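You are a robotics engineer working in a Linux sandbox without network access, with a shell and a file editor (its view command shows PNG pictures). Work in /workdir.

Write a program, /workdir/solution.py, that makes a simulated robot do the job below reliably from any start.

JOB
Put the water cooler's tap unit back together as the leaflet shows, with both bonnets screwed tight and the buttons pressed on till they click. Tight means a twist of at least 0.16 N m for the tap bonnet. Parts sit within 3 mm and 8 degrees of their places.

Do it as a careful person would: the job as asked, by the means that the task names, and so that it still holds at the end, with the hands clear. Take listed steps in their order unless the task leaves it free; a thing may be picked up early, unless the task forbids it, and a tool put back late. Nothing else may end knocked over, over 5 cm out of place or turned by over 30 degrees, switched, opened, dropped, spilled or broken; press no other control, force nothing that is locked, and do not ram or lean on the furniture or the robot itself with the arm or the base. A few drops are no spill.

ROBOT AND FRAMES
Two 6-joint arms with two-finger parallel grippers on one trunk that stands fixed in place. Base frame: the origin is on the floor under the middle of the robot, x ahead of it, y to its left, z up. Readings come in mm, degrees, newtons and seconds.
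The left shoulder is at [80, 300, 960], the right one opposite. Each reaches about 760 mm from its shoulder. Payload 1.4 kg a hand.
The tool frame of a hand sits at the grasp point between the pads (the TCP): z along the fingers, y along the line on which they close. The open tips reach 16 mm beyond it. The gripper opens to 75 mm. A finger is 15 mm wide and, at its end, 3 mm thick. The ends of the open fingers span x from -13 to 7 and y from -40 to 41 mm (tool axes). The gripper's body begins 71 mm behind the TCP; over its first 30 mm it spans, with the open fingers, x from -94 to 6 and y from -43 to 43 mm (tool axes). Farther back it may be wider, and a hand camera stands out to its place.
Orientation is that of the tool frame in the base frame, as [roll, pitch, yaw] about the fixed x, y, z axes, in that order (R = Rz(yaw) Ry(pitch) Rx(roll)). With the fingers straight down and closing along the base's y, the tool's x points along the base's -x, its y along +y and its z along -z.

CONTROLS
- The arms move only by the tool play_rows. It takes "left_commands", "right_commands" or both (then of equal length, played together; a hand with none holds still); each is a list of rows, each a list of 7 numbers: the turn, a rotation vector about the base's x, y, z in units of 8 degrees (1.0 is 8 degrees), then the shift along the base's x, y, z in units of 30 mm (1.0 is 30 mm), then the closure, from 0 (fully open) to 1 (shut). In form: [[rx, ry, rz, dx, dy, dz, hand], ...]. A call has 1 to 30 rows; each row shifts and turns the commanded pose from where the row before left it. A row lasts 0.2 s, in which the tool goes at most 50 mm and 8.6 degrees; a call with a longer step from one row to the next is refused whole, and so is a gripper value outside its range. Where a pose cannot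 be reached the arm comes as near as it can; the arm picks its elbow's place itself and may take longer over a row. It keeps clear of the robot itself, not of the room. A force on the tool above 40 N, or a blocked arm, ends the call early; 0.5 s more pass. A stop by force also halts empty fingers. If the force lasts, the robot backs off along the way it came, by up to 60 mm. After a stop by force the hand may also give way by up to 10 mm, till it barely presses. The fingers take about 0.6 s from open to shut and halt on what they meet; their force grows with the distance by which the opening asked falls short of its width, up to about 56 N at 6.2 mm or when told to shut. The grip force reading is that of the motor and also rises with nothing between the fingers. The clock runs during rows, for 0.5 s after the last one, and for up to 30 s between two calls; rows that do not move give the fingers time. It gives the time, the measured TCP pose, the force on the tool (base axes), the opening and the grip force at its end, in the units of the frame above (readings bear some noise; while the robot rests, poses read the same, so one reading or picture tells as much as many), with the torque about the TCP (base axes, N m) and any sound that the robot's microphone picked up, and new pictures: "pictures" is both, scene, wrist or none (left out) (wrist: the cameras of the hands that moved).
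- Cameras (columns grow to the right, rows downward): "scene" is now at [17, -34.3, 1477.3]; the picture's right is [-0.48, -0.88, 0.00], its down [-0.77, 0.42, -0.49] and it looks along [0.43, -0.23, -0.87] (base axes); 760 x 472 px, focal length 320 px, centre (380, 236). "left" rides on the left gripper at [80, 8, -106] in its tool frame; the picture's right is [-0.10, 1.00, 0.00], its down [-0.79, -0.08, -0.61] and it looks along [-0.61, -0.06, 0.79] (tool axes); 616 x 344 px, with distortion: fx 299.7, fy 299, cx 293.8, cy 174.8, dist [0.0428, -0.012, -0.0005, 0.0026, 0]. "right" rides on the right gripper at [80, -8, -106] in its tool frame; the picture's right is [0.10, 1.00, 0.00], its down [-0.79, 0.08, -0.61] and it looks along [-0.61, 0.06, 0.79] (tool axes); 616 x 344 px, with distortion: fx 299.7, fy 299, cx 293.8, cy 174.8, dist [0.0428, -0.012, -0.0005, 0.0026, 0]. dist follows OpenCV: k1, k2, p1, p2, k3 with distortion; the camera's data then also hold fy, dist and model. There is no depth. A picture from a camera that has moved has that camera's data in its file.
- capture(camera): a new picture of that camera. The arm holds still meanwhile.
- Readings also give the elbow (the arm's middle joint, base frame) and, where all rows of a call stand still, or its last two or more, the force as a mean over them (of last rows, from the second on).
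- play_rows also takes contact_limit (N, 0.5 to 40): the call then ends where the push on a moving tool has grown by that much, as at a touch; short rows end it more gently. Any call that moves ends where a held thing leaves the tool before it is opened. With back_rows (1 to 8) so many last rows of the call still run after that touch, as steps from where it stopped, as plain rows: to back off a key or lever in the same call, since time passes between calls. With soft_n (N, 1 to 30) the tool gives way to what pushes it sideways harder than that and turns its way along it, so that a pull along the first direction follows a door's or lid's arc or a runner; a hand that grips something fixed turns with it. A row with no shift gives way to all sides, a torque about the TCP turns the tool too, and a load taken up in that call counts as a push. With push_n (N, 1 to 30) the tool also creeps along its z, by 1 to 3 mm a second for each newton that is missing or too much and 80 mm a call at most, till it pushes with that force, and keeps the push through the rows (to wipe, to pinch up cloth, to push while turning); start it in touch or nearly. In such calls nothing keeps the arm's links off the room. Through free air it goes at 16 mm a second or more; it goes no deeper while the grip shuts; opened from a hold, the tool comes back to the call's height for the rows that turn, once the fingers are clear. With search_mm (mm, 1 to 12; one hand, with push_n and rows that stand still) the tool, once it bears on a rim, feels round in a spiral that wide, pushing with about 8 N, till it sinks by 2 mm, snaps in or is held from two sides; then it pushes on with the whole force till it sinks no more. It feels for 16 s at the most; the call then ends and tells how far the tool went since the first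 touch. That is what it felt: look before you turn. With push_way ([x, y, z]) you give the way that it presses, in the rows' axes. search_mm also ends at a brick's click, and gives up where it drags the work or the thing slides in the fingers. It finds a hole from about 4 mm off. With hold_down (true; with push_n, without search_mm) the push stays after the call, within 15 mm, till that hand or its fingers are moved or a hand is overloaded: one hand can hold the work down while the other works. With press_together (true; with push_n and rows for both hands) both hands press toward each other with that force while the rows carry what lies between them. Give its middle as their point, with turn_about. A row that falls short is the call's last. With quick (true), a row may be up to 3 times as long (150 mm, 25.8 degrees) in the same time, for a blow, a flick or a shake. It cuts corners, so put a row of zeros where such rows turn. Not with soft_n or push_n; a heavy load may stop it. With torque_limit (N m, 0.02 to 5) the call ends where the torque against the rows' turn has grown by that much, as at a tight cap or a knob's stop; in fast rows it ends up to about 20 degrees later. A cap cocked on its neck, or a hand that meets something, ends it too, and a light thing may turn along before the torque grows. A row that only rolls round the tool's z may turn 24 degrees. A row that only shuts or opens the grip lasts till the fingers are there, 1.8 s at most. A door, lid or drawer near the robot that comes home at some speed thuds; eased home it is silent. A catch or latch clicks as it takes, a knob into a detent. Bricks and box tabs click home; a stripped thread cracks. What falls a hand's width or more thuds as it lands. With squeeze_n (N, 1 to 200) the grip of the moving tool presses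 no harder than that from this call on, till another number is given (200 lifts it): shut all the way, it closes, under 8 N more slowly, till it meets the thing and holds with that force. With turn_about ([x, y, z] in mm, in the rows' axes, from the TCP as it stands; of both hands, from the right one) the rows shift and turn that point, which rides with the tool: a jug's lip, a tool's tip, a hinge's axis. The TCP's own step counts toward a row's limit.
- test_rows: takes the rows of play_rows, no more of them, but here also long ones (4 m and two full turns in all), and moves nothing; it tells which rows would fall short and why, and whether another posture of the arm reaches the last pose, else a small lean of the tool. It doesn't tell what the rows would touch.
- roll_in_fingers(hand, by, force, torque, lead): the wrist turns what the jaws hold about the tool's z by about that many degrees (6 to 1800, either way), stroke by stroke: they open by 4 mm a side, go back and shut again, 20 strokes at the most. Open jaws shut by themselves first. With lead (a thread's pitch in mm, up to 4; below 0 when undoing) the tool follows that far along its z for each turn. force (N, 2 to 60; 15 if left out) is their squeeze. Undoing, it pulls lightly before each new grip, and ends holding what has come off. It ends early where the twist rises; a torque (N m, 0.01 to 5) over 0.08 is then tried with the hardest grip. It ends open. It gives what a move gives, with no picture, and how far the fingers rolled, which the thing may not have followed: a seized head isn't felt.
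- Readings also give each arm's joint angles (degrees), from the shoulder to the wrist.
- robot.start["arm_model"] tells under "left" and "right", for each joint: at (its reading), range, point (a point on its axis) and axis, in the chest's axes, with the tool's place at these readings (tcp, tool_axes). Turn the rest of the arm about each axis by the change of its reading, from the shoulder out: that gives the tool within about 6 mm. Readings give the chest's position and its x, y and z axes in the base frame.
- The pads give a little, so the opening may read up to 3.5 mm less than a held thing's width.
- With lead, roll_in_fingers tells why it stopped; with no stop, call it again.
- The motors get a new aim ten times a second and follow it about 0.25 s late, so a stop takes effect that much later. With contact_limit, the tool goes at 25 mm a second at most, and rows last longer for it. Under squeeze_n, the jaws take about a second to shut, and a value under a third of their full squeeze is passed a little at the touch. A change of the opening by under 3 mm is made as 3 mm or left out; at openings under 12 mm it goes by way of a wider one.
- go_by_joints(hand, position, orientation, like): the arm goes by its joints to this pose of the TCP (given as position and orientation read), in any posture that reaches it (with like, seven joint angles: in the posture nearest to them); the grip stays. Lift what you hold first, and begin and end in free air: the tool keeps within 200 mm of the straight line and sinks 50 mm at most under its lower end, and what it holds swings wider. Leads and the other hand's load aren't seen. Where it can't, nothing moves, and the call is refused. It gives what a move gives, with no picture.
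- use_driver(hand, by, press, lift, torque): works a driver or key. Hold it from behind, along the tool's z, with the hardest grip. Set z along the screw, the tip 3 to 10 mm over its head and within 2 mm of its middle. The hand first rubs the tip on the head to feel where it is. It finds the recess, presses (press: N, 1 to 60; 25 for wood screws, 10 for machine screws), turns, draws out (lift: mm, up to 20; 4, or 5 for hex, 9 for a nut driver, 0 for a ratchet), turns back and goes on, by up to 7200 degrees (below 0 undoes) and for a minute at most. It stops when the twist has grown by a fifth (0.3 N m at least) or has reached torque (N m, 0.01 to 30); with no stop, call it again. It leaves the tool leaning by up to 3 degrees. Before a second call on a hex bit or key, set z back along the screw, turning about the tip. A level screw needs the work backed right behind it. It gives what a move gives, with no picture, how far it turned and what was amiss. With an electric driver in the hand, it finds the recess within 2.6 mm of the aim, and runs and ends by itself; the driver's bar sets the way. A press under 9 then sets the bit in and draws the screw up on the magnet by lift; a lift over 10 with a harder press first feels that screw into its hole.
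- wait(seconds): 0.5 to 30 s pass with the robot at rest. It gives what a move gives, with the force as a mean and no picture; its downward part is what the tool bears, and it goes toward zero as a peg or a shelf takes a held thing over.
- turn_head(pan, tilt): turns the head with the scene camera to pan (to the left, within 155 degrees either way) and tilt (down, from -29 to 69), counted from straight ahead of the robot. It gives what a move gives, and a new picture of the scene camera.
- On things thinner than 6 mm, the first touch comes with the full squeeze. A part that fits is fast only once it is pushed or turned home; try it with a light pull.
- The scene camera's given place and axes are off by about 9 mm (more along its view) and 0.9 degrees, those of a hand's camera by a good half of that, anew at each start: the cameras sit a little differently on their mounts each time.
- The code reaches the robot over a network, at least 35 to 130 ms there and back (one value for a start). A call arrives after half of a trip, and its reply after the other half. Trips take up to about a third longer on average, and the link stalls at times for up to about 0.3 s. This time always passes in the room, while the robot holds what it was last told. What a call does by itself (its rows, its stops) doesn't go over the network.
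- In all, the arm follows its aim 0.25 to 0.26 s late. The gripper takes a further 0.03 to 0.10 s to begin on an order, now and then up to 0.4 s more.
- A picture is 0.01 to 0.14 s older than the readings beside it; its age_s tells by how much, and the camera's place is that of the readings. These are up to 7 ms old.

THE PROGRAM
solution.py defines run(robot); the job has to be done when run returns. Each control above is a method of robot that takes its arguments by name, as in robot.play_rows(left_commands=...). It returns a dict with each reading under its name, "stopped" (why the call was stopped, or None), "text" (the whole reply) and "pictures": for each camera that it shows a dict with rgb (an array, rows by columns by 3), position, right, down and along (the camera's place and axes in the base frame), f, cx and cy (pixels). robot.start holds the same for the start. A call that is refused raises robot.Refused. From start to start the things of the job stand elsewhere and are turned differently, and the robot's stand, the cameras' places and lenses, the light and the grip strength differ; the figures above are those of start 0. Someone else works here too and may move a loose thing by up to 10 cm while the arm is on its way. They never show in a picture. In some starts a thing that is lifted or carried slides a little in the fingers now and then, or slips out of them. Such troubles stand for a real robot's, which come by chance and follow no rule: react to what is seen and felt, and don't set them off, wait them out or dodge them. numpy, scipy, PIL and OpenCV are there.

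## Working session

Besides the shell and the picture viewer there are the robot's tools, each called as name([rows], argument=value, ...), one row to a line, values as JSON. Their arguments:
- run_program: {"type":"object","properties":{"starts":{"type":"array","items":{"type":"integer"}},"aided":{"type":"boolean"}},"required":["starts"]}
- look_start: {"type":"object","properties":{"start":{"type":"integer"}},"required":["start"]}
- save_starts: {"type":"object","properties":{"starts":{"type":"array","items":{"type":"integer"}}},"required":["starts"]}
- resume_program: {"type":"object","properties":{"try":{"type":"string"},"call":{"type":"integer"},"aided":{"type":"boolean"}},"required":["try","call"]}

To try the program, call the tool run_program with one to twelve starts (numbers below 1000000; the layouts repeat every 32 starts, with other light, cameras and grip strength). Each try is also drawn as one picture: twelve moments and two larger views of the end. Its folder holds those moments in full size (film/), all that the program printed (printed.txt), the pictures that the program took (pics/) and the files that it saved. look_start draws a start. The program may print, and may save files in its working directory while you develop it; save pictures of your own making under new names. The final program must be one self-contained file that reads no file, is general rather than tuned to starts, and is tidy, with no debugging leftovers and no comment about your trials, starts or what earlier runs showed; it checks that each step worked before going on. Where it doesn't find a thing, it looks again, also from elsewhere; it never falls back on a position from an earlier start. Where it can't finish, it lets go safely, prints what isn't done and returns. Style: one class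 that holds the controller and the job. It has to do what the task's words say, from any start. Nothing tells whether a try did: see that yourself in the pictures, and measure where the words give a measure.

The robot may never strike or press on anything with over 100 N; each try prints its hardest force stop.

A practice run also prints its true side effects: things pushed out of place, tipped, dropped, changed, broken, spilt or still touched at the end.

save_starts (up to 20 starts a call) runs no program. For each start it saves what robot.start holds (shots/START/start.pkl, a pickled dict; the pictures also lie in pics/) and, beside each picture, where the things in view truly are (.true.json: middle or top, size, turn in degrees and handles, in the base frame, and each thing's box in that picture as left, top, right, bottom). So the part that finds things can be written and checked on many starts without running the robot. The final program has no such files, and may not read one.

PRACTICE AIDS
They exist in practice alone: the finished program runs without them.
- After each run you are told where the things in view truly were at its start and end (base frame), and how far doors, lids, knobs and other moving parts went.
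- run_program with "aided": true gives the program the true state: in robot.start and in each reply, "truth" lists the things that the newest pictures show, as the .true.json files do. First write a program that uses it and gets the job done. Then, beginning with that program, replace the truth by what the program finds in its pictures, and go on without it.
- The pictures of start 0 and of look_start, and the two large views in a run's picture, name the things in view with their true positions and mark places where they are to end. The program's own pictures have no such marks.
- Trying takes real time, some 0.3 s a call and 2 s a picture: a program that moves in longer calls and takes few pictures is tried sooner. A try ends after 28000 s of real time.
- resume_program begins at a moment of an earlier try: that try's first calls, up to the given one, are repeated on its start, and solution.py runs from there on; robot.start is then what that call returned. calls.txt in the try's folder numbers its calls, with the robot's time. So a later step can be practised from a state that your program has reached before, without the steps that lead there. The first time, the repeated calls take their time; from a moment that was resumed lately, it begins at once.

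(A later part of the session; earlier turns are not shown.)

```bash
cd /workdir && cat src/c_see.py src/d_move.py
```

```text
class TapUnitJob:
    """Controller and job. One Kalman filter holds the arms' errors and every thing's pose."""

    # ------------------------------------------------------------ what is known

    def set_up_beliefs(self, start):
        self.state, self.doubt, self.things = np.zeros(0), np.zeros((0, 0)), []
        self.head = self.add_thing('head', None, None, np.eye(4), [0] * 7)
        self.eye = self.add_thing('scene', None, self.head, np.eye(4), [0.8 * DEG] * 3 + [7, 7, 10, 0.006])
        self.add_thing('plate', MOUNT_PLATE, None, np.eye(4), [0] * 7)
        self.mat = self.add_thing('mat', MAT, None, shift(390, 0, TABLE), [0] * 7)
        self.unit = self.add_thing('unit', UNIT, self.mat, np.eye(4), [0] * 7)
        for frame, corners in SURROUNDINGS:
            self.things.append(SimpleNamespace(name='room', model=shape([corners]), parent=self.mat, frame=frame,
                                               known=True, states=self.head.states, arm=False))
        self.parts = [self.add_thing(name, SHAPES[name.split()[-1]], self.mat, np.eye(4), [0] * 7) for name in PARTS]
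        for part in self.parts:
            part.kind, part.known, part.doubted, part.home, part.drags = part.name.split()[-1], False, False, None, 0
        self.hands = [self.add_hand(name, side, start) for name, side in zip(HANDS, (1, -1))]

    def add_states(self, spreads):
        first, count = len(self.state), len(spreads)
        self.state = np.r_[self.state, np.zeros(count)]
        self.doubt = np.pad(self.doubt, (0, count))
        self.doubt[first:, first:] = np.diag(np.square(spreads))
        return np.arange(first, first + count)

    def add_thing(self, name, model, parent, frame, spreads):
        """Its states: turn and shift in the parent's axes, and the error of its size or lens."""
        thing = SimpleNamespace(name=name, model=model, parent=parent, frame=frame, known=model is not None,
                                states=self.add_states(spreads), arm=False)
        self.things.append(thing)
        return thing

    def add_hand(self, name, side, start):
        """Its states: each joint's fixed error, its drift with the posture, and the shoulder's shift."""
        hand = SimpleNamespace(name=name, side=side, shoulder=np.array([60, 300 * side, 960.0]), arm=True, held=None,
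                               states=self.add_states([*JOINT_ERROR, *DRIFT, 2, 2, 2]))
        frames, link = forward(hand.shoulder, TRUED_POSTURE), np.eye(15)
        link[12:, :6] = -joint_twists(frames, frames[-1, :3, 3])[3:]
        own = np.ix_(hand.states, hand.states)
        self.doubt[own] = link @ self.doubt[own] @ link.T
        reading = self.tool_reading(hand, start)
        hand.joints, hand.opening, hand.lash = backward(hand.shoulder, reading), start[name + '_opening'], 0
        mount = inverse(reading) @ camera_pose(start['pictures'][name])
        hand.mount = mount
        hand.camera = self.add_thing(name, None, hand, mount, [0.5 * DEG] * 3 + [4, 4, 5.5, 0.004])
        hand.fingers = [self.add_thing('finger', model, hand, np.eye(4), [0, 0, 0, 0, 0.15, 0, 0])
                        for model in FINGERS]
        for model in (PALM, STALK):
            self.add_thing('body', model, hand, np.eye(4), [0] * 7)
        self.note_posture(hand, reading, hand.opening)
        return hand

    @staticmethod
    def tool_reading(hand, reply):
        axes = Rotation.from_euler('xyz', reply[hand.name + '_orientation'], degrees=True).as_matrix()
        return pose(axes, reply[hand.name + '_position'])

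    def note_posture(self, hand, reading, opening):
        joints = backward(hand.shoulder, reading)
        if np.isnan(joints).any():
            joints = hand.joints
        moved = np.abs(joints - hand.joints)
        keep = np.exp(-np.linalg.norm(moved) / (60 * DEG) - 0.04 * np.minimum(moved / (0.3 * DEG), 1))
        drift = hand.states[6:12]
        self.state[drift] *= keep
        self.doubt[drift] *= keep[:, None]
        self.doubt[:, drift] *= keep
        self.doubt[drift, drift] += (1 - keep ** 2) * DRIFT ** 2
        frames = forward(hand.shoulder, joints)
        hand.lash = (hand.lash + hand.joints - joints).clip(-BACKLASH, BACKLASH)
        hand.joints, hand.opening = joints, opening
        hand.flex = -FLEX * joint_twists(frames, carry(frames[-1], HAND_MASS_CENTRE))[5]
        for finger, side in zip(hand.fingers, (1, -1)):
            finger.frame = shift(y=side * opening / 2)

    def joint_error(self, hand):
        return self.state[hand.states[:6]] + self.state[hand.states[6:12]] + hand.flex + hand.lash

    def true_joints(self, hand):
        return hand.joints + self.joint_error(hand)

    def base(self, hand):
        return hand.shoulder + self.state[hand.states[12:]]

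    def links(self, hand, joints=None):
        return forward(self.base(hand), self.true_joints(hand) if joints is None else joints)

    def where(self, thing):
        if thing is None:
            return np.eye(4)
        if thing.arm:
            return self.links(thing)[-1]
        return self.where(thing.parent) @ self.local(thing)

    def local(self, thing):
        change = self.state[thing.states]
        return pose(turn(change[:3]) @ thing.frame, thing.frame[:3, 3] + change[3:6])

    def twists(self, thing):
        """How a thing's true pose changes with the states."""
        if thing is None:
            return np.zeros((6, len(self.state)))
        if thing.arm:
            out = self.twists(None)
            out[:, thing.states[:12]] = np.tile(joint_twists(self.links(thing), 0), 2)
            out[3:, thing.states[12:]] = np.eye(3)
            return out
        out, axes = self.twists(thing.parent), self.where(thing.parent)[:3, :3]
        out[:3, thing.states[:3]] = out[3:, thing.states[3:6]] = axes
        out[3:, thing.states[:3]] = skew(self.where(thing)[:3, 3]) @ axes
        return out

    def put(self, thing, parent, frame, turns, shifts, about=None):
        """Believe afresh that a thing is at this world pose and rides with this parent."""
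        thing.parent, thing.frame, thing.known = parent, inverse(self.where(parent)) @ frame, True
        self.state[thing.states] = self.doubt[thing.states] = self.doubt[:, thing.states] = 0
        self.loosen(thing, turns, shifts, about)

    def loosen(self, thing, turns, shifts, about=None):
        """Adds doubt: turns in degrees about a point, and shifts, both in the parent's frame."""
        spread = np.eye(6)
        if about is not None:
            spread[3:, :3] = skew(about - self.local(thing)[:3, 3])
        spread = spread * np.r_[np.ones(3) * turns * DEG, np.ones(3) * shifts]
        self.doubt[np.ix_(thing.states[:6], thing.states[:6])] += spread @ spread.T

    # ------------------------------------------------------------ fitting models to pictures

    def open_view(self, name, picture):
        if name == 'scene':
            camera, self.head.frame = self.eye, camera_pose(picture)
        else:
            hand = self.hands[HANDS.index(name)]
            camera = hand.camera
            self.note_posture(hand, camera_pose(picture) @ inverse(hand.mount), hand.opening)
        return SimpleNamespace(camera=camera, rgb=picture['rgb'], given=lens_of(picture),
                               image=edge_image(picture['rgb']), maps={})

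    def lens(self, view):
        zoom = 1 + self.state[view.camera.states[6]]
        return SimpleNamespace(**{**vars(view.given), 'focal': view.given.focal * zoom})

    def pixels(self, view, points):
        local = carry(inverse(self.where(view.camera)), np.reshape(points, (-1, 3)))
        return np.where(local[:, 2:] > 15, project(self.lens(view), local), -100)

    def covered(self, view, points, owner=None):
        """Which world points lie behind a known thing or an arm."""
        eye, out = self.where(view.camera)[:3, 3], np.zeros(len(points), bool)
        for thing in self.things:
            if thing.known and not (thing.model is STALK and thing.parent is view.camera.parent):
                back = inverse(self.where(thing))
                margin = -0.25 if thing is owner else 0.8
                out[~out] = hidden(thing.model.walls, carry(back, eye), carry(back, points[~out]), margin)
        for hand in self.hands:
            if view.camera is not hand.camera:
                rays, centres = (eye - points)[:, None], arm_balls(self.links(hand))
                along = (((centres - points[:, None]) * rays).sum(2) / (rays ** 2).sum(2)).clip(0, 1)
                miss = np.linalg.norm(points[:, None] + along[..., None] * rays - centres, axis=2)
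                out |= (miss < ARM_BALLS[:, 4]).any(1)
        return out

    def trace(self, view, thing):
        """Edge points of a thing that the picture should show."""
        frame, lens = self.where(thing), self.lens(view)
        placed = inverse(self.where(view.camera)) @ frame
        marks = outline(thing.model, lens, placed, 2.5 if thing.model.radius < 80 else 4.0)
        points = carry(frame, marks.points)
        marks = subset(marks, in_picture(lens, self.pixels(view, points), 4) & (points[:, 2] > TABLE - 3))
        return subset(marks, ~self.covered(view, carry(frame, marks.points), thing))

    def linearise(self, traces):
        """Pixels and normals of traced edges, and how they move: pixels = rates @ gains @ states."""
        pixels, normals, rates, gains = [], [], [], []
        for number, (view, thing, marks) in enumerate(traces):
            frame, lens = self.where(thing), self.lens(view)
            swell = (marks.points - thing.model.middle) @ frame[:3, :3].T / thing.model.radius
            points = carry(frame, marks.points) + swell * self.state[thing.states[6]]
            here, moves = self.pixels(view, points), pixel_rates(lens, self.where(view.camera), points)
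            normal = unit(self.pixels(view, points + 0.1 * marks.way @ frame[:3, :3].T) - here)[:, ::-1] * [1, -1]
            rate = np.zeros((len(points), 2, 8 * len(traces)))
            rate[:, :, 8 * number:8 * number + 8] = np.dstack([moves, moves[..., 3:] @ swell[..., None], here - lens.centre])
            gain = np.vstack([self.twists(thing) - self.twists(view.camera), np.zeros((2, len(self.state)))])
            gain[6, thing.states[6]] = gain[7, view.camera.states[6]] = 1
            for pile, item in zip((pixels, normals, rates, gains), (here, normal, rate, gain)):
                pile.append(item)
        return [np.concatenate(pile) for pile in (pixels, normals, rates, gains)]

    def trace_all(self, views, group):
        """The traces of all things in all pictures, and for each point the number of its trace."""
        traces = [(view, thing, self.trace(view, thing)) for view, thing in product(views, group)]
        traces = [trace for trace in traces if len(trace[2].points)]
        return traces, np.repeat(np.arange(len(traces)), [len(marks.points) for _, _, marks in traces])

    def blurred_maps(self, view, blur):
        if not view.maps:
            view.maps[0] = np.array(edge_maps(view.image), np.float16)
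        if blur not in view.maps:
            view.maps[blur] = np.array([(cv2.GaussianBlur(m, (0, 0), blur) - cv2.blur(m, (8 * blur + 1,) * 2))
                                        * np.sqrt(blur) for m in view.maps[0].astype(np.float32)], np.float16)
        return view.maps[blur]

    def search(self, views, group, random):
        """Anneal random guesses over all that the doubt allows; gives the best change of state."""
        traces, owners = self.trace_all(views, group)
        if len(owners) < 12:
            return 0
        pixels, normals, rates, gains = self.linearise(traces)
        some = np.linspace(0, len(pixels) - 1, min(len(pixels), 220)).astype(int)
        pixels, rates, owners = pixels[some], rates[some], owners[some]
        bins = np.round(np.arctan2(normals[some, 1], normals[some, 0]) * 8 / np.pi).astype(int) % 8
        values, vectors = np.linalg.eigh(self.doubt)
        root = vectors * np.sqrt(values.clip(0))
        moves, sizes, ways = np.linalg.svd(rates.reshape(2 * len(pixels), -1) @ gains @ root, full_matrices=False)
        count = min(int((sizes > 0.8 * np.sqrt(len(pixels))).sum()), 8)
        if not count:
            return 0
        moves, spread = (moves * sizes)[:, :count].T.astype(np.float32), sizes[:count] / np.sqrt(len(pixels))
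        guesses = 1.2 * random.standard_normal((int(np.clip(60 * np.prod(spread.clip(1.5) / 1.5), 400, 8000)), count))
        for blur in (4, 4, 4, 2, 2, 2, 1, 1, 1)[0 if spread[0] > 6 else 4:]:
            spots = (pixels + 0.5 + (guesses @ moves).reshape(len(guesses), -1, 2)).astype(int)
            merit = 0
            for number, (view, _, _) in enumerate(traces):
                column, row = spots[:, owners == number].clip(0, view.given.size - 1).T
                merit += self.blurred_maps(view, blur)[bins[owners == number, None], row, column].sum(0, float) / len(pixels)
            best = guesses[np.argsort(0.002 * (guesses ** 2).sum(1) - merit)[:15 * blur]]
            step = np.minimum(0.6 * blur / spread, 0.6)
            guesses = np.vstack([best, np.repeat(best, 20, 0) + step * random.standard_normal((20 * len(best), count))])
        return root @ ways[:count].T @ best[0]

    def refine(self, views, group, prior, reaches):
        """Pulls the state onto the nearest edges. Gives the share of them found and the doubt removed."""
        traces, owners = self.trace_all(views, group)
        if len(owners) < 12:
            return SimpleNamespace(support=-1, state=prior)
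        for reach in reaches:
            pixels, normals, rates, gains = self.linearise(traces)
            offsets, strength = np.hstack([find_edges(view.image, pixels[owners == number], normals[owners == number], reach)
                                           for number, (view, _, _) in enumerate(traces)])
            rates, spread = np.einsum('na,nak->nk', normals, rates), self.doubt @ gains.T
            wanted, left = offsets + rates @ gains @ (self.state - prior), offsets
            trust = strength ** 4 / (strength ** 4 + 2.5 ** 4) / 0.5 ** 2 / (1 + np.bincount(owners) / 30)[owners]
            for scale in (reach / 2, reach / 3, reach / 3):
                weighted = rates.T * trust / (1 + (left / scale) ** 2) ** 2
                gain = spread @ np.linalg.inv(np.eye(len(gains)) + weighted @ rates @ gains @ spread)
                self.state = prior + gain @ weighted @ wanted
                left = wanted - rates @ gains @ (self.state - prior)
        return SimpleNamespace(support=np.mean((np.abs(left) < 0.8) & (strength > 1.6)), state=self.state,
                               learnt=gain @ weighted @ rates @ spread.T, details=(traces, owners, pixels, normals, offsets, left, strength))

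    def fit(self, views, group, need=0.55, tries=1):
        """Matches things to pictures and learns from them if the share of edges found reaches need.

        Returns that share, or -1 where the pictures can't show them.
< truncated lines 259-276 >
...     self.state = best.state
            self.doubt -= (best.learnt + best.learnt.T) / 2
        return best.support

    def report_fit(self, *details):
        pass

    # ------------------------------------------------------------ room to move

    def obstacles(self, hand, without=()):
        """All that this hand's arm must not touch. A loose plunger tips easily and gets more room."""
        boxes = [bounds(self.where(self.mat), TABLE_TOP), bounds(np.eye(4), HEAD_POST)]
        for thing in self.things:
            if thing.known and thing.parent is not hand and not any(thing is other for other in without):
                frame, margin = self.where(thing), 4 * (thing.name == 'plunger' and thing.parent is self.mat)
                boxes += [bounds(frame, piece.corners, margin) for piece in thing.model.walls]
        other = self.other(hand)
        for centre, radius in zip(arm_balls(self.links(other)), ARM_BALLS[:, 4]):
            boxes.append(bounds(shift(*centre), lathe((radius, -radius), (radius, radius), sides=4)))
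        return np.array(boxes)

    def other(self, hand):
        return self.hands[hand is self.hands[0]]

    def hand_points(self, opening, load=None, grasp=None):
        """Surface of the hand and its load in the tool's frame, each point with the room it needs."""
        tip, rest, palm = self.skins['hand']
        finger = np.vstack([tip, rest]) + [0, opening / 2, 0, 0]
        points = [finger, finger * [1, -1, 1, 1], palm]
        if load is not None:
            surface = carry(self.local(load) if grasp is None else grasp, self.skins[load.kind])
            points.append(np.pad(surface, ((0, 0), (0, 1))))
        return np.vstack(points)

    def clearance(self, hand, joints, points, obstacles, enough=40.0):
        """Least room round the arm and the hand's points. The wrist must also stay ahead of the shoulder."""
        frames = self.links(hand, joints)
        ahead = (frames[4] - frames[0])[:3, 3] @ frames[0, :3, 0]
        arm = min((distances(obstacles, arm_balls(frames)[3:]) - ARM_BALLS[3:, 4]).min(), ahead - 50)
        middle = (points[:, :3].min(0) + points[:, :3].max(0)) / 2
        size = np.linalg.norm(points[:, :3] - middle, axis=1).max()
        near = distances(obstacles, carry(frames[-1], [middle]))[:, 0] < size + enough
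        if arm < 0 or not near.any():
            return min(arm, enough)
        return min(arm, enough, (distances(obstacles[near], carry(frames[-1], points[:, :3])) - points[:, 3]).min())

    def reach(self, hand, frame):
        """True joint angles for a tool pose, or None."""
        joints = backward(self.base(hand), frame)
        return joints if self.spare(hand, joints, frame) > 0 else None

    def spare(self, hand, joints, frame):
        """Degrees left to a joint's limit, or to where a straight elbow makes the readings useless."""
        left = slack(joints - self.joint_error(hand))
        if left > 0:
            unshifted = backward(hand.shoulder, frame)
            straighter, other = sorted((unshifted[2], joints[2]))
            left = min(left, slack(unshifted) + 2 * DEG, 15 * DEG + 1.3 * straighter - other)
        return left / DEG

    def way_is_free(self, hand, start, goal, points, obstacles, margins, wanted):
        """Walks a straight line of joint angles in strides that the clearance allows.

        The room needed grows from the margins at the two ends to what is wanted.
        """
        sweep = max(np.abs(goal - start) @ [750, 750, 500, 320, 250, 130], 1)
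        share = 0
        while share < 1:
            need = min(min(margins + 0.004 * wanted * sweep * np.array([share, 1 - share])), wanted)
            room = self.clearance(hand, start + share * (goal - start), points, obstacles, 70)
            if room < need:
                return False
            share += max(1.5 * (room - need), 12) / sweep
        return True

    def find_way(self, hand, goal, wanted):
        """Corners of a way from the present joint angles to the goal that leaves the room wanted, or None."""
        start, obstacles = self.true_joints(hand), self.obstacles(hand)
        points, random = self.hand_points(hand.opening, hand.held), self.random
        ends = [self.clearance(hand, joints, points, obstacles) - 3 for joints in (start, goal)]
        if self.way_is_free(hand, start, goal, points, obstacles, ends, wanted):
            return [goal]
        trees = [[([start], ends[0])], [([goal], ends[1])]]
        for attempt in range(900):
            mine, theirs = trees[attempt % 2], trees[1 - attempt % 2]
            path, margin = mine[random.integers(len(mine)) if attempt > 24 else 0]
            if attempt % 6 > 3:
                via = path[-1] + random.uniform(0, 0.7) * (theirs[0][0][0] - path[-1])
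                via += random.normal([0, -14, -8, 0, 0, 0], [12, 14, 14, 20, 12, 15]) * DEG * random.uniform(0.3, 1.6)
            else:
                step = random.normal([-50, 0, 55], [45, 35, 55]) if attempt % 6 < 2 else random.normal([-10, 0, 15], [20, 70, 25])
                via = backward(self.base(hand), shift(*step * random.uniform(0.5, 1.6)) @ self.links(hand, path[-1])[-1])
            if (slack(via - self.joint_error(hand)) < DEG or self.clearance(hand, via, points, obstacles) < wanted + 3
                    or not self.way_is_free(hand, path[-1], via, points, obstacles, (margin, wanted), wanted)):
                continue
            mine.append((path + [via], wanted))
            for rest, last in sorted(theirs, key=lambda node: len(node[0]) + np.linalg.norm(node[0][-1] - via))[:4]:
                if self.way_is_free(hand, via, rest[-1], points, obstacles, (wanted, last), wanted):
                    way = path + [via] + rest[::-1]
                    return (way[::-1] if attempt % 2 else way)[1:]
        return None

    # ------------------------------------------------------------ moving

    def set_up_motion(self, start):
        def padded(points, room):
            return np.pad(points, ((0, 0), (0, 1)), constant_values=room)

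        tip, *rest = FINGERS[0].pieces
        self.skins = {kind: skin(model.walls, 10 if model.radius > 50 else 6) for kind, model in SHAPES.items()}
        self.skins['hand'] = padded(skin([tip], 4), 0), padded(skin(rest, 10), 1), padded(skin(PALM.pieces + STALK.pieces, 12), 2)
        for hand in self.hands:
            hand.command, hand.closure = self.tool_reading(hand, start), 0.0
            hand.sag, hand.friction = np.zeros(6), FRICTION.copy()
        self.reply, self.sounds, self.random = start, '', np.random.default_rng(1)

    def take_reply(self, reply):
        self.reply = reply
        self.sounds += str(reply.get('heard', ''))
        for hand in self.hands:
            self.note_posture(hand, self.tool_reading(hand, reply), reply[hand.name + '_opening'])
        return reply

    def play(self, hand, aims, **options):
        """Sends joint aims as rows, in the hundredths of a degree and tenths of a mm that the robot counts.

        Returns whether all of them ran.
        """
        steps, last = [], backward(hand.shoulder, hand.command)
        for aim in aims:
            count = int(np.nan_to_num(np.abs(aim - last) @ ARM_SWEEP) / 100) + 1
            steps += list(np.linspace(np.where(np.isnan(last), aim, last), aim, count + 1)[1:])
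            last = aim
        rows = []
        for aim in steps:
            frame = forward(hand.shoulder, aim)[-1]
            spin, step = rotation_vector(frame @ inverse(hand.command)) / DEG, (frame - hand.command)[:3, 3]
            count = int(max(np.linalg.norm(spin) / 8, np.linalg.norm(step) / 45)) + 1
            spin, step = (spin / count).round(2), (step / count).round(1)
            rows += [[*map(float, spin / 8), *map(float, step / 30), hand.closure]] * count
            hand.command = pose(turn(count * spin * DEG) @ hand.command, hand.command[:3, 3] + count * step)
        for first in range(0, len(rows), 30):
            reply = self.take_reply(self.robot.play_rows(**{hand.name + '_commands': rows[first:first + 30]}, **options))
            if reply['stopped'] or 'commanded pose is now' in reply['text'] or 'out of reach' in reply['text']:
                hand.command = self.tool_reading(hand, reply)
                return False
        return True

    def follow(self, hand, path, learn=True, lead=0, **options):
        """Runs along true joint angles, leading each joint by its friction, its play and the force wanted.

        What a joint then lags tells of its sag after a long move, and after a short one of its friction too.
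        """
        path = np.array([self.true_joints(hand), *path])
        steps = np.diff(path, axis=0)
        way = np.tanh(steps / (0.03 * DEG)) * (np.ptp(path, axis=0) > 0.1 * DEG)
        aims = path[1:] - self.joint_error(hand) + hand.sag + way * hand.friction + lead
        aims = (aims + way * BACKLASH + np.abs(way) * hand.lash).clip(JOINT_LOW - 2 * DEG, JOINT_HIGH + 2 * DEG)
        done, last = self.play(hand, aims, **options), steps[-3:].sum(0)
        if done:
            hand.lash = np.where(np.abs(last) > 0.8 * DEG, -np.sign(last) * BACKLASH, hand.lash)
        if done and learn:
            lag = aims[-1] - hand.joints - hand.sag - way[-1] * hand.friction
            far = min(np.ptp(path, axis=0).max() / (25 * DEG), 1)
            lag = lag.clip(-(0.5 + far) * DEG, (0.5 + far) * DEG) * (np.abs(way[-1]) > 0.9)
            hand.sag += (0.3 + 0.4 * far) * lag
            hand.friction = (hand.friction + 0.17 * (1 - far) * lag * way[-1]).clip(0.4 * FRICTION, 1.7 * FRICTION)
        return done

    def travel(self, hand, frame, rooms=ROOMS):
        """Goes to a tool pose by a free way. Returns whether it got there."""
        goal = self.reach(hand, frame)
        return goal is not None and self.go(hand, goal, rooms)

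    def go(self, hand, joints, rooms=ROOMS):
        """Takes the widest way that it finds, and a narrow one more slowly."""
        for room in rooms:
            way = self.find_way(hand, joints, room)
            if way:
                break
        else:
            return False
        path, last = [], self.true_joints(hand)
        for corner in way:
            count = int(np.abs(corner - last) @ ARM_SWEEP / (room * (2 if hand.held else 3.2))) + 2
            shares = np.linspace(0, 1, count + 1)[1:, None]
            path += list(last + (0.3 * (1 - np.cos(np.pi * shares)) + 0.4 * shares) * (corner - last))
            last = corner
        return self.follow(hand, path)

    def line(self, hand, goal, start=None, about=(0, 0, 0), stride=6.0):
        """Joint angles along a straight line of a point on the tool."""
        start = self.where(hand) if start is None else start
        first, last = carry(start, about), carry(goal, about)
        spin = rotation_vector(goal @ inverse(start))
        count = int(max(np.linalg.norm(last - first), 90 * np.linalg.norm(spin)) / stride) + 1
        return [backward(self.base(hand), pose(turn(share * spin) @ start, first + share * (last - first))
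                         @ shift(*-np.array(about))) for share in np.linspace(0, 1, count + 1)[1:]]

    def glide(self, hand, goal, about=(0, 0, 0), stride=6.0, **options):
        path = self.line(hand, goal, about=about, stride=stride)
        return not np.isnan(path).any() and self.follow(hand, path, **options)

    def miss(self, hand, goal, about):
        here = self.where(hand)
        return np.r_[rotation_vector(goal @ inverse(here)), carry(goal, about) - carry(here, about)]

    def nudge(self, hand, goal, about, allowed, **options):
        """Small move with as few joints as will do, since each joint that slips adds its own error."""
        joints, scale = self.true_joints(hand), np.array(allowed) * [DEG, DEG, DEG, 1, 1, 1]
        frames = self.links(hand, joints)
        rates = joint_twists(frames, carry(frames[-1], about)) / scale[:, None]
        wanted, options_by_cost = self.miss(hand, goal, about) / scale, []
        for pattern in range(1, 64):
            used = pattern >> np.arange(6) & 1 > 0
            step = np.zeros(6)
            step[used] = np.linalg.lstsq(rates[:, used], wanted, rcond=1e-4)[0]
            scatter = used * np.where(np.abs(step) < 0.25 * DEG, 0.17, 0.12) * DEG
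            cost = ((rates @ step - wanted) ** 2).sum() + ((rates * scatter) ** 2).sum() + ((step / (4 * DEG)) ** 2).sum()
            options_by_cost.append((slack(hand.joints + step) < min(slack(hand.joints), -DEG), cost, pattern, step))
        step = min(options_by_cost)[-1]
        count = int(np.linalg.norm(wanted[3:] * scale[3:]) / 5) + 1
        return self.follow(hand, joints + np.linspace(0, 1, count + 1)[1:, None] * step, **options)

    def settle(self, hand, goal, about=(0, 0, 0), allowed=(1, 1, 1.5, 0.7, 0.7, 1), tries=8, **options):
        """Nudges till the tool's turn (degrees) and a point's place miss by no more than allowed.

        Gives up where something holds the hand back.
        """
        scale, gaps = np.array(allowed) * [DEG, DEG, DEG, 1, 1, 1], []
        for attempt in range(tries + 1):
            miss = self.miss(hand, goal, about)
            if np.abs(miss / scale).max() < 1 + 0.06 * attempt:
                return True
            gaps.append(miss[3:])
            held_back = attempt > 1 and np.min(gaps[-3:] @ unit(gaps[-3])) > max(4, 0.6 * np.linalg.norm(gaps[-3]))
            if attempt == tries or held_back or not self.nudge(hand, goal, about, allowed, **options):
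                return False

    def set_opening(self, hand, opening, **options):
        hand.closure = float(np.clip(1 - opening / 75, 0, 1))
        rows = [[0.0] * 6 + [hand.closure]] * 2
        return self.take_reply(self.robot.play_rows(**{hand.name + '_commands': rows}, **options))

    def look(self, camera):
        return self.open_view(camera.name, self.robot.capture(camera=camera.name)['pictures'][camera.name])

    def press(self, hand, force, point, **options):
        """Pushes down at a point of the tool by bending the soft joints."""
        joints = self.true_joints(hand)
        ramp = np.linspace(0.2, 1, 6)[:, None] * self.bend(hand, joints, force, point)
        return self.follow(hand, [joints] * len(ramp), learn=False, lead=ramp, **options)

    def bend(self, hand, joints, force, point):
        frames = self.links(hand, joints)
        return -force * joint_twists(frames, carry(frames[-1], point))[5] / STIFFNESS

    def let_up(self, hand):
        self.follow(hand, [self.true_joints(hand)] * 2, learn=False)

    @staticmethod
    def insist(condition, trouble):
        if not condition:
            raise RuntimeError(trouble)

    def park(self, hand):
        joints = np.array([40 * hand.side, 3, 88, 72, 0, 0]) * DEG
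        if np.abs(hand.joints - joints).max() > 5 * DEG:
            self.insist(self.go(hand, joints + self.joint_error(hand)), f'the {hand.name} hand did not get out of the way')
```

```bash
cd /workdir && cat src/e_find.py src/e_plan.py
```

```text
    # ------------------------------------------------------------ finding things

    def find_mat(self, view):
        """Places the mat where its outline holds the most teal. Returns whether its edges fit there."""
        x, y = np.mgrid[0:1000:4, -800:800:4]
        pixels = self.pixels(view, np.dstack([x, y, np.full(x.shape, TABLE)])).reshape(*x.shape, 2)
        red, green, blue = np.moveaxis(sample(np.log(view.rgb.astype(np.float32) + 5), pixels), -1, 0)
        teal = (green - red > 0.2) & (np.abs(blue - green) < 0.6 * (green - red))
        size = np.ptp(MAT.corners, axis=0)[1::-1] / 4
        score = cv2.blur(teal.astype(np.float32), tuple(size.round().astype(int)), borderType=cv2.BORDER_CONSTANT)
        best = np.unravel_index(score.argmax(), x.shape)
        frame = shift(x[best] - MAT.middle[0], y[best], TABLE)
        self.put(self.mat, None, frame, (0, 0, 0.05), (12, 12, 0))
        self.put(self.unit, self.mat, frame, (0, 0, 0.1), (0.4, 0.4, 0))
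        return score.max() > 0.3 and self.fit([view], [self.unit, self.mat], 0.6, 4) >= 0.6

    def chart(self, view):
        """Keeps a picture for searching: its camera's place over the mat, and the table as it shows it."""
        mat = self.where(self.mat)
        view.back, view.lens = inverse(self.where(view.camera)) @ mat, self.lens(view)
        pixels = self.pixels(view, carry(mat, CHART)).reshape(*CHART.shape[:2], 2)
        free = in_picture(view.lens, pixels[1::3, 1::3], 3)
        free[free] = ~self.covered(view, carry(mat, CHART[1::3, 1::3][free]))
        free = cv2.resize(cv2.erode(free.astype(np.uint8), None), CHART.shape[1::-1], interpolation=cv2.INTER_NEAREST) > 0
        red, green, blue = cv2.split(np.log(cv2.GaussianBlur(view.rgb.astype(np.float32), (0, 0), 0.7) + 5))
        view.colours = cv2.merge([(red + green + blue) / 3, red - green, blue - (red + green) / 2])
        view.chart = sample(view.colours, pixels)
        on_mat = free & (np.abs(CHART - MAT.middle) < np.ptp(MAT.corners, axis=0) / 2 + 20 * Z).all(2)
        if on_mat.sum() > 300:
            view.camera.teal = np.median(view.chart[on_mat], axis=0)
        view.colours, view.chart = view.colours - view.camera.teal, view.chart - view.camera.teal
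        sight = inverse(view.back)[:3, 3] - CHART
        view.weight = free * unit(sight)[..., 2] ** 4 * 1e5 / (sight ** 2).sum(2)
        return view

    @staticmethod
    def colour_misfit(colours, part):
        *colour, spread = COLOURS[part.name]
        return (((colours - np.float32(colour)) / np.float32([0.5, spread, spread])) ** 2).sum(-1)

    def candidates(self, views, part, rest, allowed):
        """Poses at which the part's footprint has its colour and stands out from what is round it."""
        weight = sum(view.weight for view in views)
        chart = (sum(view.chart * view.weight[..., None] for view in views) / (weight[..., None] + 1e-9)).astype(np.float32)
        half, lying = int(part.model.radius / CELL) + 6, abs(rest[2, 2]) < 0.9
        yaws = np.arange(0, 180, 6 if part.model.radius > 50 else 20 if lying else 180) * DEG
        scores, seen = [], (weight > 0).astype(np.float32)
        for yaw in yaws:
            footprint = np.zeros((2 * half + 1,) * 2, np.float32)
            corners = carry(turn(Z * yaw) @ rest, part.model.corners)[:, 1::-1] / CELL + half
            cv2.fillConvexPoly(footprint, cv2.convexHull(corners.round().astype(np.int32)), 1)
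            kernels = cv2.erode(footprint, None), cv2.dilate(footprint, None, iterations=5) - cv2.dilate(footprint, None)
            inside, around = (cv2.filter2D(chart, -1, k) / (cv2.filter2D(seen, -1, k)[..., None] + 1) for k in kernels)
            contrast = np.linalg.norm((inside - around) * np.float32([0.6, 1, 1]), axis=2)
            scores.append(np.sqrt(contrast) / (1 + self.colour_misfit(inside, part) / 8))
        score, best = np.max(scores, axis=0) * allowed * seen, np.argmax(scores, axis=0)
        peaks = np.argwhere((score == cv2.dilate(score, None, iterations=5)) & (score > 0))
        peaks = peaks[np.argsort(-score[tuple(peaks.T)])[:12]]
        return [shift(*CHART[i, k, :2]) @ turn(Z * (yaws[best[i, k]] + flip)) @ rest
                for i, k in peaks for flip in (0, np.pi)[:1 + lying]]

    def verify(self, views, part, frame, stages=((2.0, 3, 2), (0.7, 3, 1))):
        """Slides a pose to where the part's edges fit all pictures best. Gives its merit and that pose.

        Each stage has a stride, a number of strides to either side and a blur. A plain sighting has a merit over 1.
        """
        model = part.model
        inner = np.vstack([0.55 * piece.corners + 0.45 * piece.middle for piece in model.pieces])
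        turns = (-1, -0.5, 0, 0.5, 1) if abs(frame[2, 2]) < 0.9 or model.radius > 50 else (0,)
        for stride, count, blur in stages:
            middle, span = carry(frame, model.middle), range(-count, count + 1)
            steps = np.array(list(product(turns, span, span))) * [3 / model.radius, 1, 1] * stride
            merits, total, misfit, reach = np.zeros(len(steps)), 0.15, 0, int(stride * count / CELL)
            cells = tuple(slice(max(index - reach, 0), index + reach + 1) for index in chart_cell(middle))
            for view in sorted(views, key=lambda view: -view.weight[cells].max())[:5]:
                weight, placed = np.sqrt(view.weight[cells].max()), view.back @ frame
                if not weight:
                    break
                marks = outline(model, view.lens, placed, max(2, model.radius / 10))
                marks = subset(marks, ~hidden(model.walls, inverse(placed)[:3, 3], marks.points, -0.25))
                pixels, ahead = (project(view.lens, carry(placed, marks.points + k * marks.way)) for k in (0, 0.1))
                bins = np.round(azimuth((ahead - pixels).T) * 8 / np.pi + 4).astype(int) % 8
                rates = pixel_rates(view.lens, shift(*-middle) @ inverse(view.back), carry(frame, marks.points) - middle)
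                spots = (pixels + 0.5 + (rates[..., 2:5] @ steps.T).transpose(2, 0, 1)).astype(int).clip(0, view.lens.size - 1)
                merits += weight * self.blurred_maps(view, blur)[bins, spots[..., 1], spots[..., 0]].mean(1, float)
                colour = np.median(sample(view.colours, project(view.lens, carry(placed, inner))), axis=0)
                misfit += weight * min(self.colour_misfit(colour, part), 12)
                total += weight
            yaw, dx, dy = steps[merits.argmax()]
            frame = shift(*middle + [dx, dy, 0]) @ turn(Z * yaw) @ shift(*-middle) @ frame
        return merits.max() / (total + misfit / 8) / (0.035 if model.radius > 50 else 0.06), frame

    def locate(self, views, part, rests):
        """Looks for a part in charted pictures, where no other known thing is.

        Gives the two likeliest poses, each after its merit.
        """
        part.known, mat, coarse = False, self.where(self.mat), CHART[::2, ::2]
        allowed = np.ones(coarse.shape[:2], bool)
        for thing in (thing for thing in self.things if thing.known and thing is not self.mat):
            taken = np.array([bounds(inverse(mat) @ self.where(thing), piece.corners) for piece in thing.model.pieces])
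            allowed &= distances(taken, coarse.reshape(-1, 3)).min(0).reshape(allowed.shape) > 5
        allowed = allowed.repeat(2, 0).repeat(2, 1) & (CHART[..., 0] > TABLE_EDGE)
        frames = [frame for rest in rests for frame in self.candidates(views, part, rest, allowed)]
        found = [self.verify(views, part, frame) for frame in frames]
        if max((merit for merit, _ in found), default=0) < 1.6 and part.model.radius < 30:
            tiles = CHART[8::17, 8::17][cv2.dilate(allowed.astype(np.uint8), None, iterations=8)[8::17, 8::17] > 0]
            guesses = [shift(x, y) @ rests[0] for x, y, _ in tiles]
            if abs(rests[0][2, 2]) < 0.9:
                spots = [carry(frame, part.model.middle) for _, frame in sorted(found, key=lambda match: -match[0])[:6]]
                guesses = [shift(x, y) @ turn(Z * yaw * DEG) @ rests[0] for x, y, _ in spots for yaw in range(0, 360, 30)]
            rough = [self.verify(views, part, guess, ((2.5, 7, 2),))[1] for guess in guesses]
            found += [self.verify(views, part, frame, ((0.8, 3, 1),)) for frame in rough]
        best = []
        for merit, frame in sorted(found, key=lambda match: -match[0]):
            cell = chart_cell(carry(frame, part.model.middle))
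            if allowed[cell] and merit > 0.45 and len(best) < 2:
                best.append((merit, mat @ frame))
                cv2.circle(allowed.view(np.uint8), (int(cell[1]), int(cell[0])), 15, 0, -1)
        return best

    def lay(self, part, frame, turns, shifts):
        """Believes that a part lies on the table at this pose."""
        middle = carry(inverse(self.where(self.mat)) @ frame, part.model.middle)
        self.put(part, self.mat, frame, (0, 0, turns), (shifts, shifts, 0.3), middle)

    def confirm(self, view, part, frame, rests):
        """Tries a part's ways of lying round a likely place on a fresh picture. Returns whether one fits."""
        spot, options = carry(frame, part.model.middle) * [1, 1, 0] + TABLE * Z, [frame]
        for rest in rests:
            yaws = range(0, 360, 30) if abs(rest[2, 2]) < 0.9 else (0,)
            options += [shift(*spot) @ turn(Z * yaw * DEG) @ rest for yaw in yaws if part.model.radius < 50]
        supports = []
        for option in options:
            self.lay(part, option, 10, 5)
            supports.append(self.fit([view], [part], np.inf))
        self.lay(part, options[np.argmax(supports)], 10, 5)
        if part.model.radius > 50:
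            self.loosen(part, (6, 6, 0), (0, 0, 4))
        need = self.least_support(part) + 0.12
        fits = self.fit([view], [part], need, 3) >= need
        others = [self.middle(other) for other in self.parts if other.known and other.parent is self.mat and other is not part]
        part.known = (fits and self.verify([view], part, self.local(part), ((0.7, 1, 1),))[0] > 0.9
                      and all(np.linalg.norm(self.middle(part) - other) > 8 for other in others))
        return part.known

    def middle(self, thing):
        return carry(self.where(thing), thing.model.middle)

    # ------------------------------------------------------------ choosing grasps

    def rate_pose(self, hand, frame, opening, obstacles):
        """How much room and reach a tool pose leaves; None where it has too little."""
        joints = backward(self.base(hand), frame)
        spare = self.spare(hand, joints, frame)
        if spare < 2:
            return None
        points = self.hand_points(opening)
        tips = points[:, 3] == 0
        tip = self.clearance(hand, joints, points[tips], obstacles, 4) + self.leeway / 3
        body = self.clearance(hand, joints, points[~tips], obstacles, 14) + self.leeway if tip > 0.5 else 0
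        if body < 1:
            return None
        strain = 1.5 * joints[4] ** 2 + 0.5 * joints[5] ** 2 + np.interp(joints[2] / DEG, (24, 38, 55), (11, 2, 0))
        failed = sum(np.abs(frame - tried)[:3, :3].max() < 0.2 and np.linalg.norm(frame - tried) < 25 for tried in self.setbacks)
        return tip + 2 * np.sqrt(body) + 1.5 * np.sqrt(min(spare, 16)) - strain - 4 * failed

    def rate_poses(self, hand, frames, opening, obstacles):
        """The ratings of several poses, or None if one of them won't do."""
        ratings = []
        for frame in frames:
            ratings.append(self.rate_pose(hand, frame, opening, obstacles))
            if ratings[-1] is None:
                return None
        return ratings

    @staticmethod
    def backed_off(tool, distance):
        """A tool pose drawn back between straight up and along the fingers."""
        return shift(*distance * unit(Z - tool[:3, 2])) @ tool

    def best_spin(self, hand, poses, hold, opening, rise, obstacles, twist=0):
        """Best of a part's poses for a grasp, with room to come, go and twist: its rating and that pose."""
        rated = [(self.rate_pose(hand, frame @ hold, opening, obstacles), frame) for frame in poses if (frame @ hold)[2, 2] < 0.2]
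        for rating, frame in sorted((entry for entry in rated if entry[0] is not None), key=lambda entry: -entry[0]):
            tool = frame @ hold
            steps = shift(z=rise) @ tool, self.backed_off(tool, 20), self.backed_off(tool, 50), frame @ turn(-Z * twist) @ hold
            ratings = self.rate_poses(hand, steps, opening, obstacles)
            if ratings:
                return min(rating, ratings[0] + 1), frame
        return None

    def equal_poses(self, part, frame):
        step = 180 if part.model.radius > 50 else 5 if self.leeway else 10
        return [frame @ turn(Z * spin * DEG) for spin in range(0, 360, step)]

    def ways_to_take(self, part, frame, bank=0):
        """Rating and spun pose by hand and grasp, for a part that lies at frame.

        With bank, the hand may come tipped sideways; the part rights itself between the closing pads.
        """
        ways = {}
        for hand in self.hands:
            obstacles = self.obstacles(hand, [part])
            for number, grasp in enumerate(GRASPS[part.kind]):
                poses = self.equal_poses(part, frame)
                for spun, angle in product(poses, (bank, -bank) if bank else ()):
                    pad, axis = carry(spun @ grasp.hold, PAD), unit(np.cross((spun @ grasp.hold)[:3, 1], Z))
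                    poses.append(shift(*pad) @ turn(axis * angle * DEG) @ shift(*-pad) @ spun)
                best = self.best_spin(hand, poses, grasp.hold, grasp.width + 2 * self.gap(), 15, obstacles)
                if best:
                    ways[hand.name, number] = best
        return ways

    def gap(self):
        return GAP - self.leeway / 3

    def ways_to_seat(self, part, side):
        """The same for its seat. What goes under the taps may be brought with its far side raised."""
        ways, home = {}, self.where(self.unit) @ seat(part.kind, side)
        edge, rise = part.model.corners[part.model.corners[:, 2] < 1, 0].max(), SEATS[part.kind][1] + 5
        for hand in self.hands:
            obstacles = self.obstacles(hand, [part])
            for tilt in TILTS.get(part.kind, (0,)):
                frame = home @ shift(-edge) @ turn(-Y * tilt * DEG) @ shift(edge)
                for number, grasp in enumerate(GRASPS[part.kind]):
                    best = self.best_spin(hand, self.equal_poses(part, frame), grasp.hold, grasp.width + 6, rise, obstacles,
                                          20 * DEG * (part.kind == 'bonnet'))
                    if best and tilt and self.body_room(hand, best[1] @ grasp.hold, grasp.width + 6, obstacles) < 8:
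                        continue
                    if best and best[0] - tilt / 4 > ways.get((hand.name, number), (-99,))[0]:
                        ways[hand.name, number] = best[0] - tilt / 4, best[1]
        return ways

    def body_room(self, hand, frame, opening, obstacles):
        points = self.hand_points(opening)
        return self.clearance(hand, backward(self.base(hand), frame), points[points[:, 3] > 0], obstacles, 14)

    def best_move(self, part, sources, targets, side=None):
        """The carry that suits both ends best, or None. It ends at a seat, or with no side on the mat."""
        moves = []
        for name, number in sorted(sources.keys() & targets.keys()):
            (first, source), (last, target) = sources[name, number], targets[name, number]
            grasp = GRASPS[part.kind][number]
            moves.append(SimpleNamespace(
                part=part, hand=self.hands[HANDS.index(name)], grasp=grasp, number=number, side=side, guide=None,
                spin=inverse(self.where(part)) @ source, aside=np.eye(4), toe=np.zeros(3), end=0, pull=None,
                target=inverse(self.where(self.mat if side is None else self.unit)) @ target,
                rating=min(first, last) + 0.2 * (first + last) + grasp.merit))
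        return max(moves, key=lambda move: move.rating, default=None)

    def free_rests(self, part):
        """Poses in which a part can be laid down on the mat, clear of everything else."""
        mat = self.where(self.mat)
        obstacles = np.array([bounds(self.where(thing), piece.corners) for thing in self.things
                              if thing.known and thing is not part for piece in thing.model.pieces])
        grid = np.array([[x, y, 8] for x in range(-180, 20, 20) for y in range(-340, 341, 20)], float)
        room = np.minimum(distances(obstacles, carry(mat, grid)).min(0), part.model.radius + 60)
        merit = room - 0.08 * np.linalg.norm(carry(mat, grid)[:, :2] - [400, 0], axis=1)
        if part.home is not None:
            yield mat @ part.home
        for _ in range(4):
            spot = grid[merit.argmax()]
            merit[np.linalg.norm(grid - spot, axis=1) < 130] = -np.inf
            for rest in RESTS[part.kind]:
                turned = part.model.radius > 50 or abs(rest[2, 2]) < 0.9
                for yaw in range(0, 180 if part.model.radius > 50 else 360, 45) if turned else (0,):
                    frame = mat @ shift(*spot[:2]) @ turn(Z * yaw * DEG) @ rest
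                    points = carry(frame, self.skins[part.kind])
                    if points[:, 2].min() < TABLE + 3 and distances(obstacles, points).min() > 12:
                        yield frame

    def plan_stop(self, hand):
        """A carry that lays down what a hand holds, or None."""
        part, held = hand.held, {(hand.name, hand.move.number): (20, np.eye(4))}
        for self.leeway, frame in product((0, 3), self.free_rests(part)):
            stop = self.best_move(part, held, self.ways_to_take(part, frame))
            if stop:
                return stop
        return None

    def plan_detour(self, part, sources, targets):
        """First carry of a way to the seat over one or two stops on the mat, or None."""
        stops, options = [], []
        for frame in self.free_rests(part):
            ways = self.ways_to_take(part, frame)
            first, last = self.best_move(part, sources, ways), self.best_move(part, ways, targets)
            stops.append((first, ways, last))
            if first and last:
                options.append((min(first.rating, last.rating), first))
                if options[-1][0] > 17 or len(options) > 5:
                    break
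        if not options:
            for (first, ways, _), (_, others, last) in product(stops, stops):
                between = first and last and self.best_move(part, ways, others)
                if between:
                    options.append((min(first.rating, between.rating, last.rating), first))
        return max(options, key=lambda option: option[0], default=(0, None))[1]

    def ways_to_hook(self, part, pull):
        """Poses that put one fingertip just over a part's rear edge, from where it can sink and pull."""
        frame, way = self.where(part), unit(pull)
        surface, middle = carry(frame, self.skins[part.kind]), carry(frame, part.model.middle)
        edge = np.r_[(middle + 0.8 * way * ((surface - middle) @ way).min())[:2], surface[:, 2].max()]
        sink = shift(z=-0.15 * np.ptp(surface[:, 2]))
        for hand in self.hands:
            obstacles = self.obstacles(hand, [part])
            for lean, swing, roll, side in product(DRAG_LEANS, range(-45, 46, 5), (-10, 0, 10), (1, -1)):
                axes = tool_axes(azimuth(edge - hand.shoulder) + swing * DEG, lean * DEG, roll * DEG)
                corners = carry(axes, FINGERS[side < 0].pieces[0].corners + side * DRAG_OPENING / 2 * Y)
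                tool = pose(axes, edge - corners[corners[:, 2] < corners[:, 2].min() + 0.5].mean(0))
                steps = [shift(*share * pull) @ sink @ tool for share in (0, 0.3, 0.6, 1)] + [self.backed_off(tool, 50)]
                rating = abs(way @ axes[:3, 1]) < 0.6 and self.rate_poses(hand, steps, DRAG_OPENING, obstacles)
                if rating:
                    yield SimpleNamespace(part=part, hand=hand, pull=pull, sink=sink, rating=min(rating),
                                          hold=inverse(frame) @ shift(z=2) @ tool, tip=carry(inverse(tool), edge))

    def plan_drag(self, part):
        """A way to draw a hemmed-in part into the open, or None."""
        frame, things, options = self.where(part), self.obstacles(self.hands[0], [part])[1:], []
        surface = carry(frame, self.skins[part.kind])
        for length, way in product((40, 75), ring(1, 0, 12)):
            room = [distances(things, surface + step * way).min() for step in range(0, length + 1, 5)]
            if min(room) > min(room[0] - 1.5, 4) and room[-1] > 12:
                ratings = [rating for rating, _ in self.ways_to_take(part, shift(*length * way) @ frame).values()]
                options.append((np.mean(sorted(ratings + [0] * 3)[-3:]) - length / 20, length * way))
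        for merit, pull in sorted(options, key=lambda option: -option[0]):
            drag = merit > 8 and max(self.ways_to_hook(part, pull), key=lambda drag: drag.rating, default=None)
            if drag:
                return drag
        return None

    def plan(self, parts, side):
        """The next carry towards getting one of these parts onto its seat. Failing that a drag, or a tight carry."""
        bank, options = BANKS.get(parts[0].kind, 0), []
        for self.leeway, bank, penalty in ((0, 0, 0), (0, bank, 2), (3, bank, 7)):
            targets = self.ways_to_seat(parts[0], side)
            sources = [self.ways_to_take(part, self.where(part), bank) for part in parts]
            moves = [self.best_move(part, ways, targets, side) for part, ways in zip(parts, sources)]
            move = max(filter(None, moves), key=lambda move: move.rating, default=None)
            for part, ways in zip(parts, sources):
                move = move or (ways and self.plan_detour(part, ways, targets))
            if move:
                options.append((move.rating - penalty, self.leeway, move))
                if move.rating > 9:
                    break
            for part, ways in zip(parts, sources):
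                hemmed = not options or max((rating for rating, _ in ways.values()), default=0) < 9
                drag = penalty and hemmed and part.parent is self.mat and part.drags < 2 and self.plan_drag(part)
                if drag:
                    return drag
        for part in parts:
            part.known = bool(options) or part.parent is self.unit
        self.insist(options, f'found no way to grasp the {parts[0].name} and seat it')
        _, self.leeway, move = max(options, key=lambda option: option[0])
        return move

    def plan_strokes(self, part):
        """Hand, grasp and range of spins with which an upright bonnet can be turned farthest."""
        frame, spins, options = shift(*self.where(part)[:3, 3]), np.arange(-120, 121, 5) * DEG, []
        for hand in self.hands:
            obstacles = self.obstacles(hand, [part])
            for grasp in (grasp for grasp in GRASPS[part.kind] if 50 <= grasp.lean <= 80):
                tools = [frame @ turn(Z * spin) @ grasp.hold for spin in spins]
                ratings = np.array([self.rate_pose(hand, tool, STROKE_OPENING, obstacles) or 0 for tool in tools])
                for low, count in product(range(len(spins)), range(4, 19, 2)):
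                    span = ratings[low:low + count + 1]
                    if len(span) > count and span.min() > 8:
                        options.append((count + span.min() + grasp.merit, hand, grasp, spins[low + count], spins[low]))
        self.insist(options, 'found no room to turn the bonnet')
        return max(options, key=lambda option: option[0])[1:]
```

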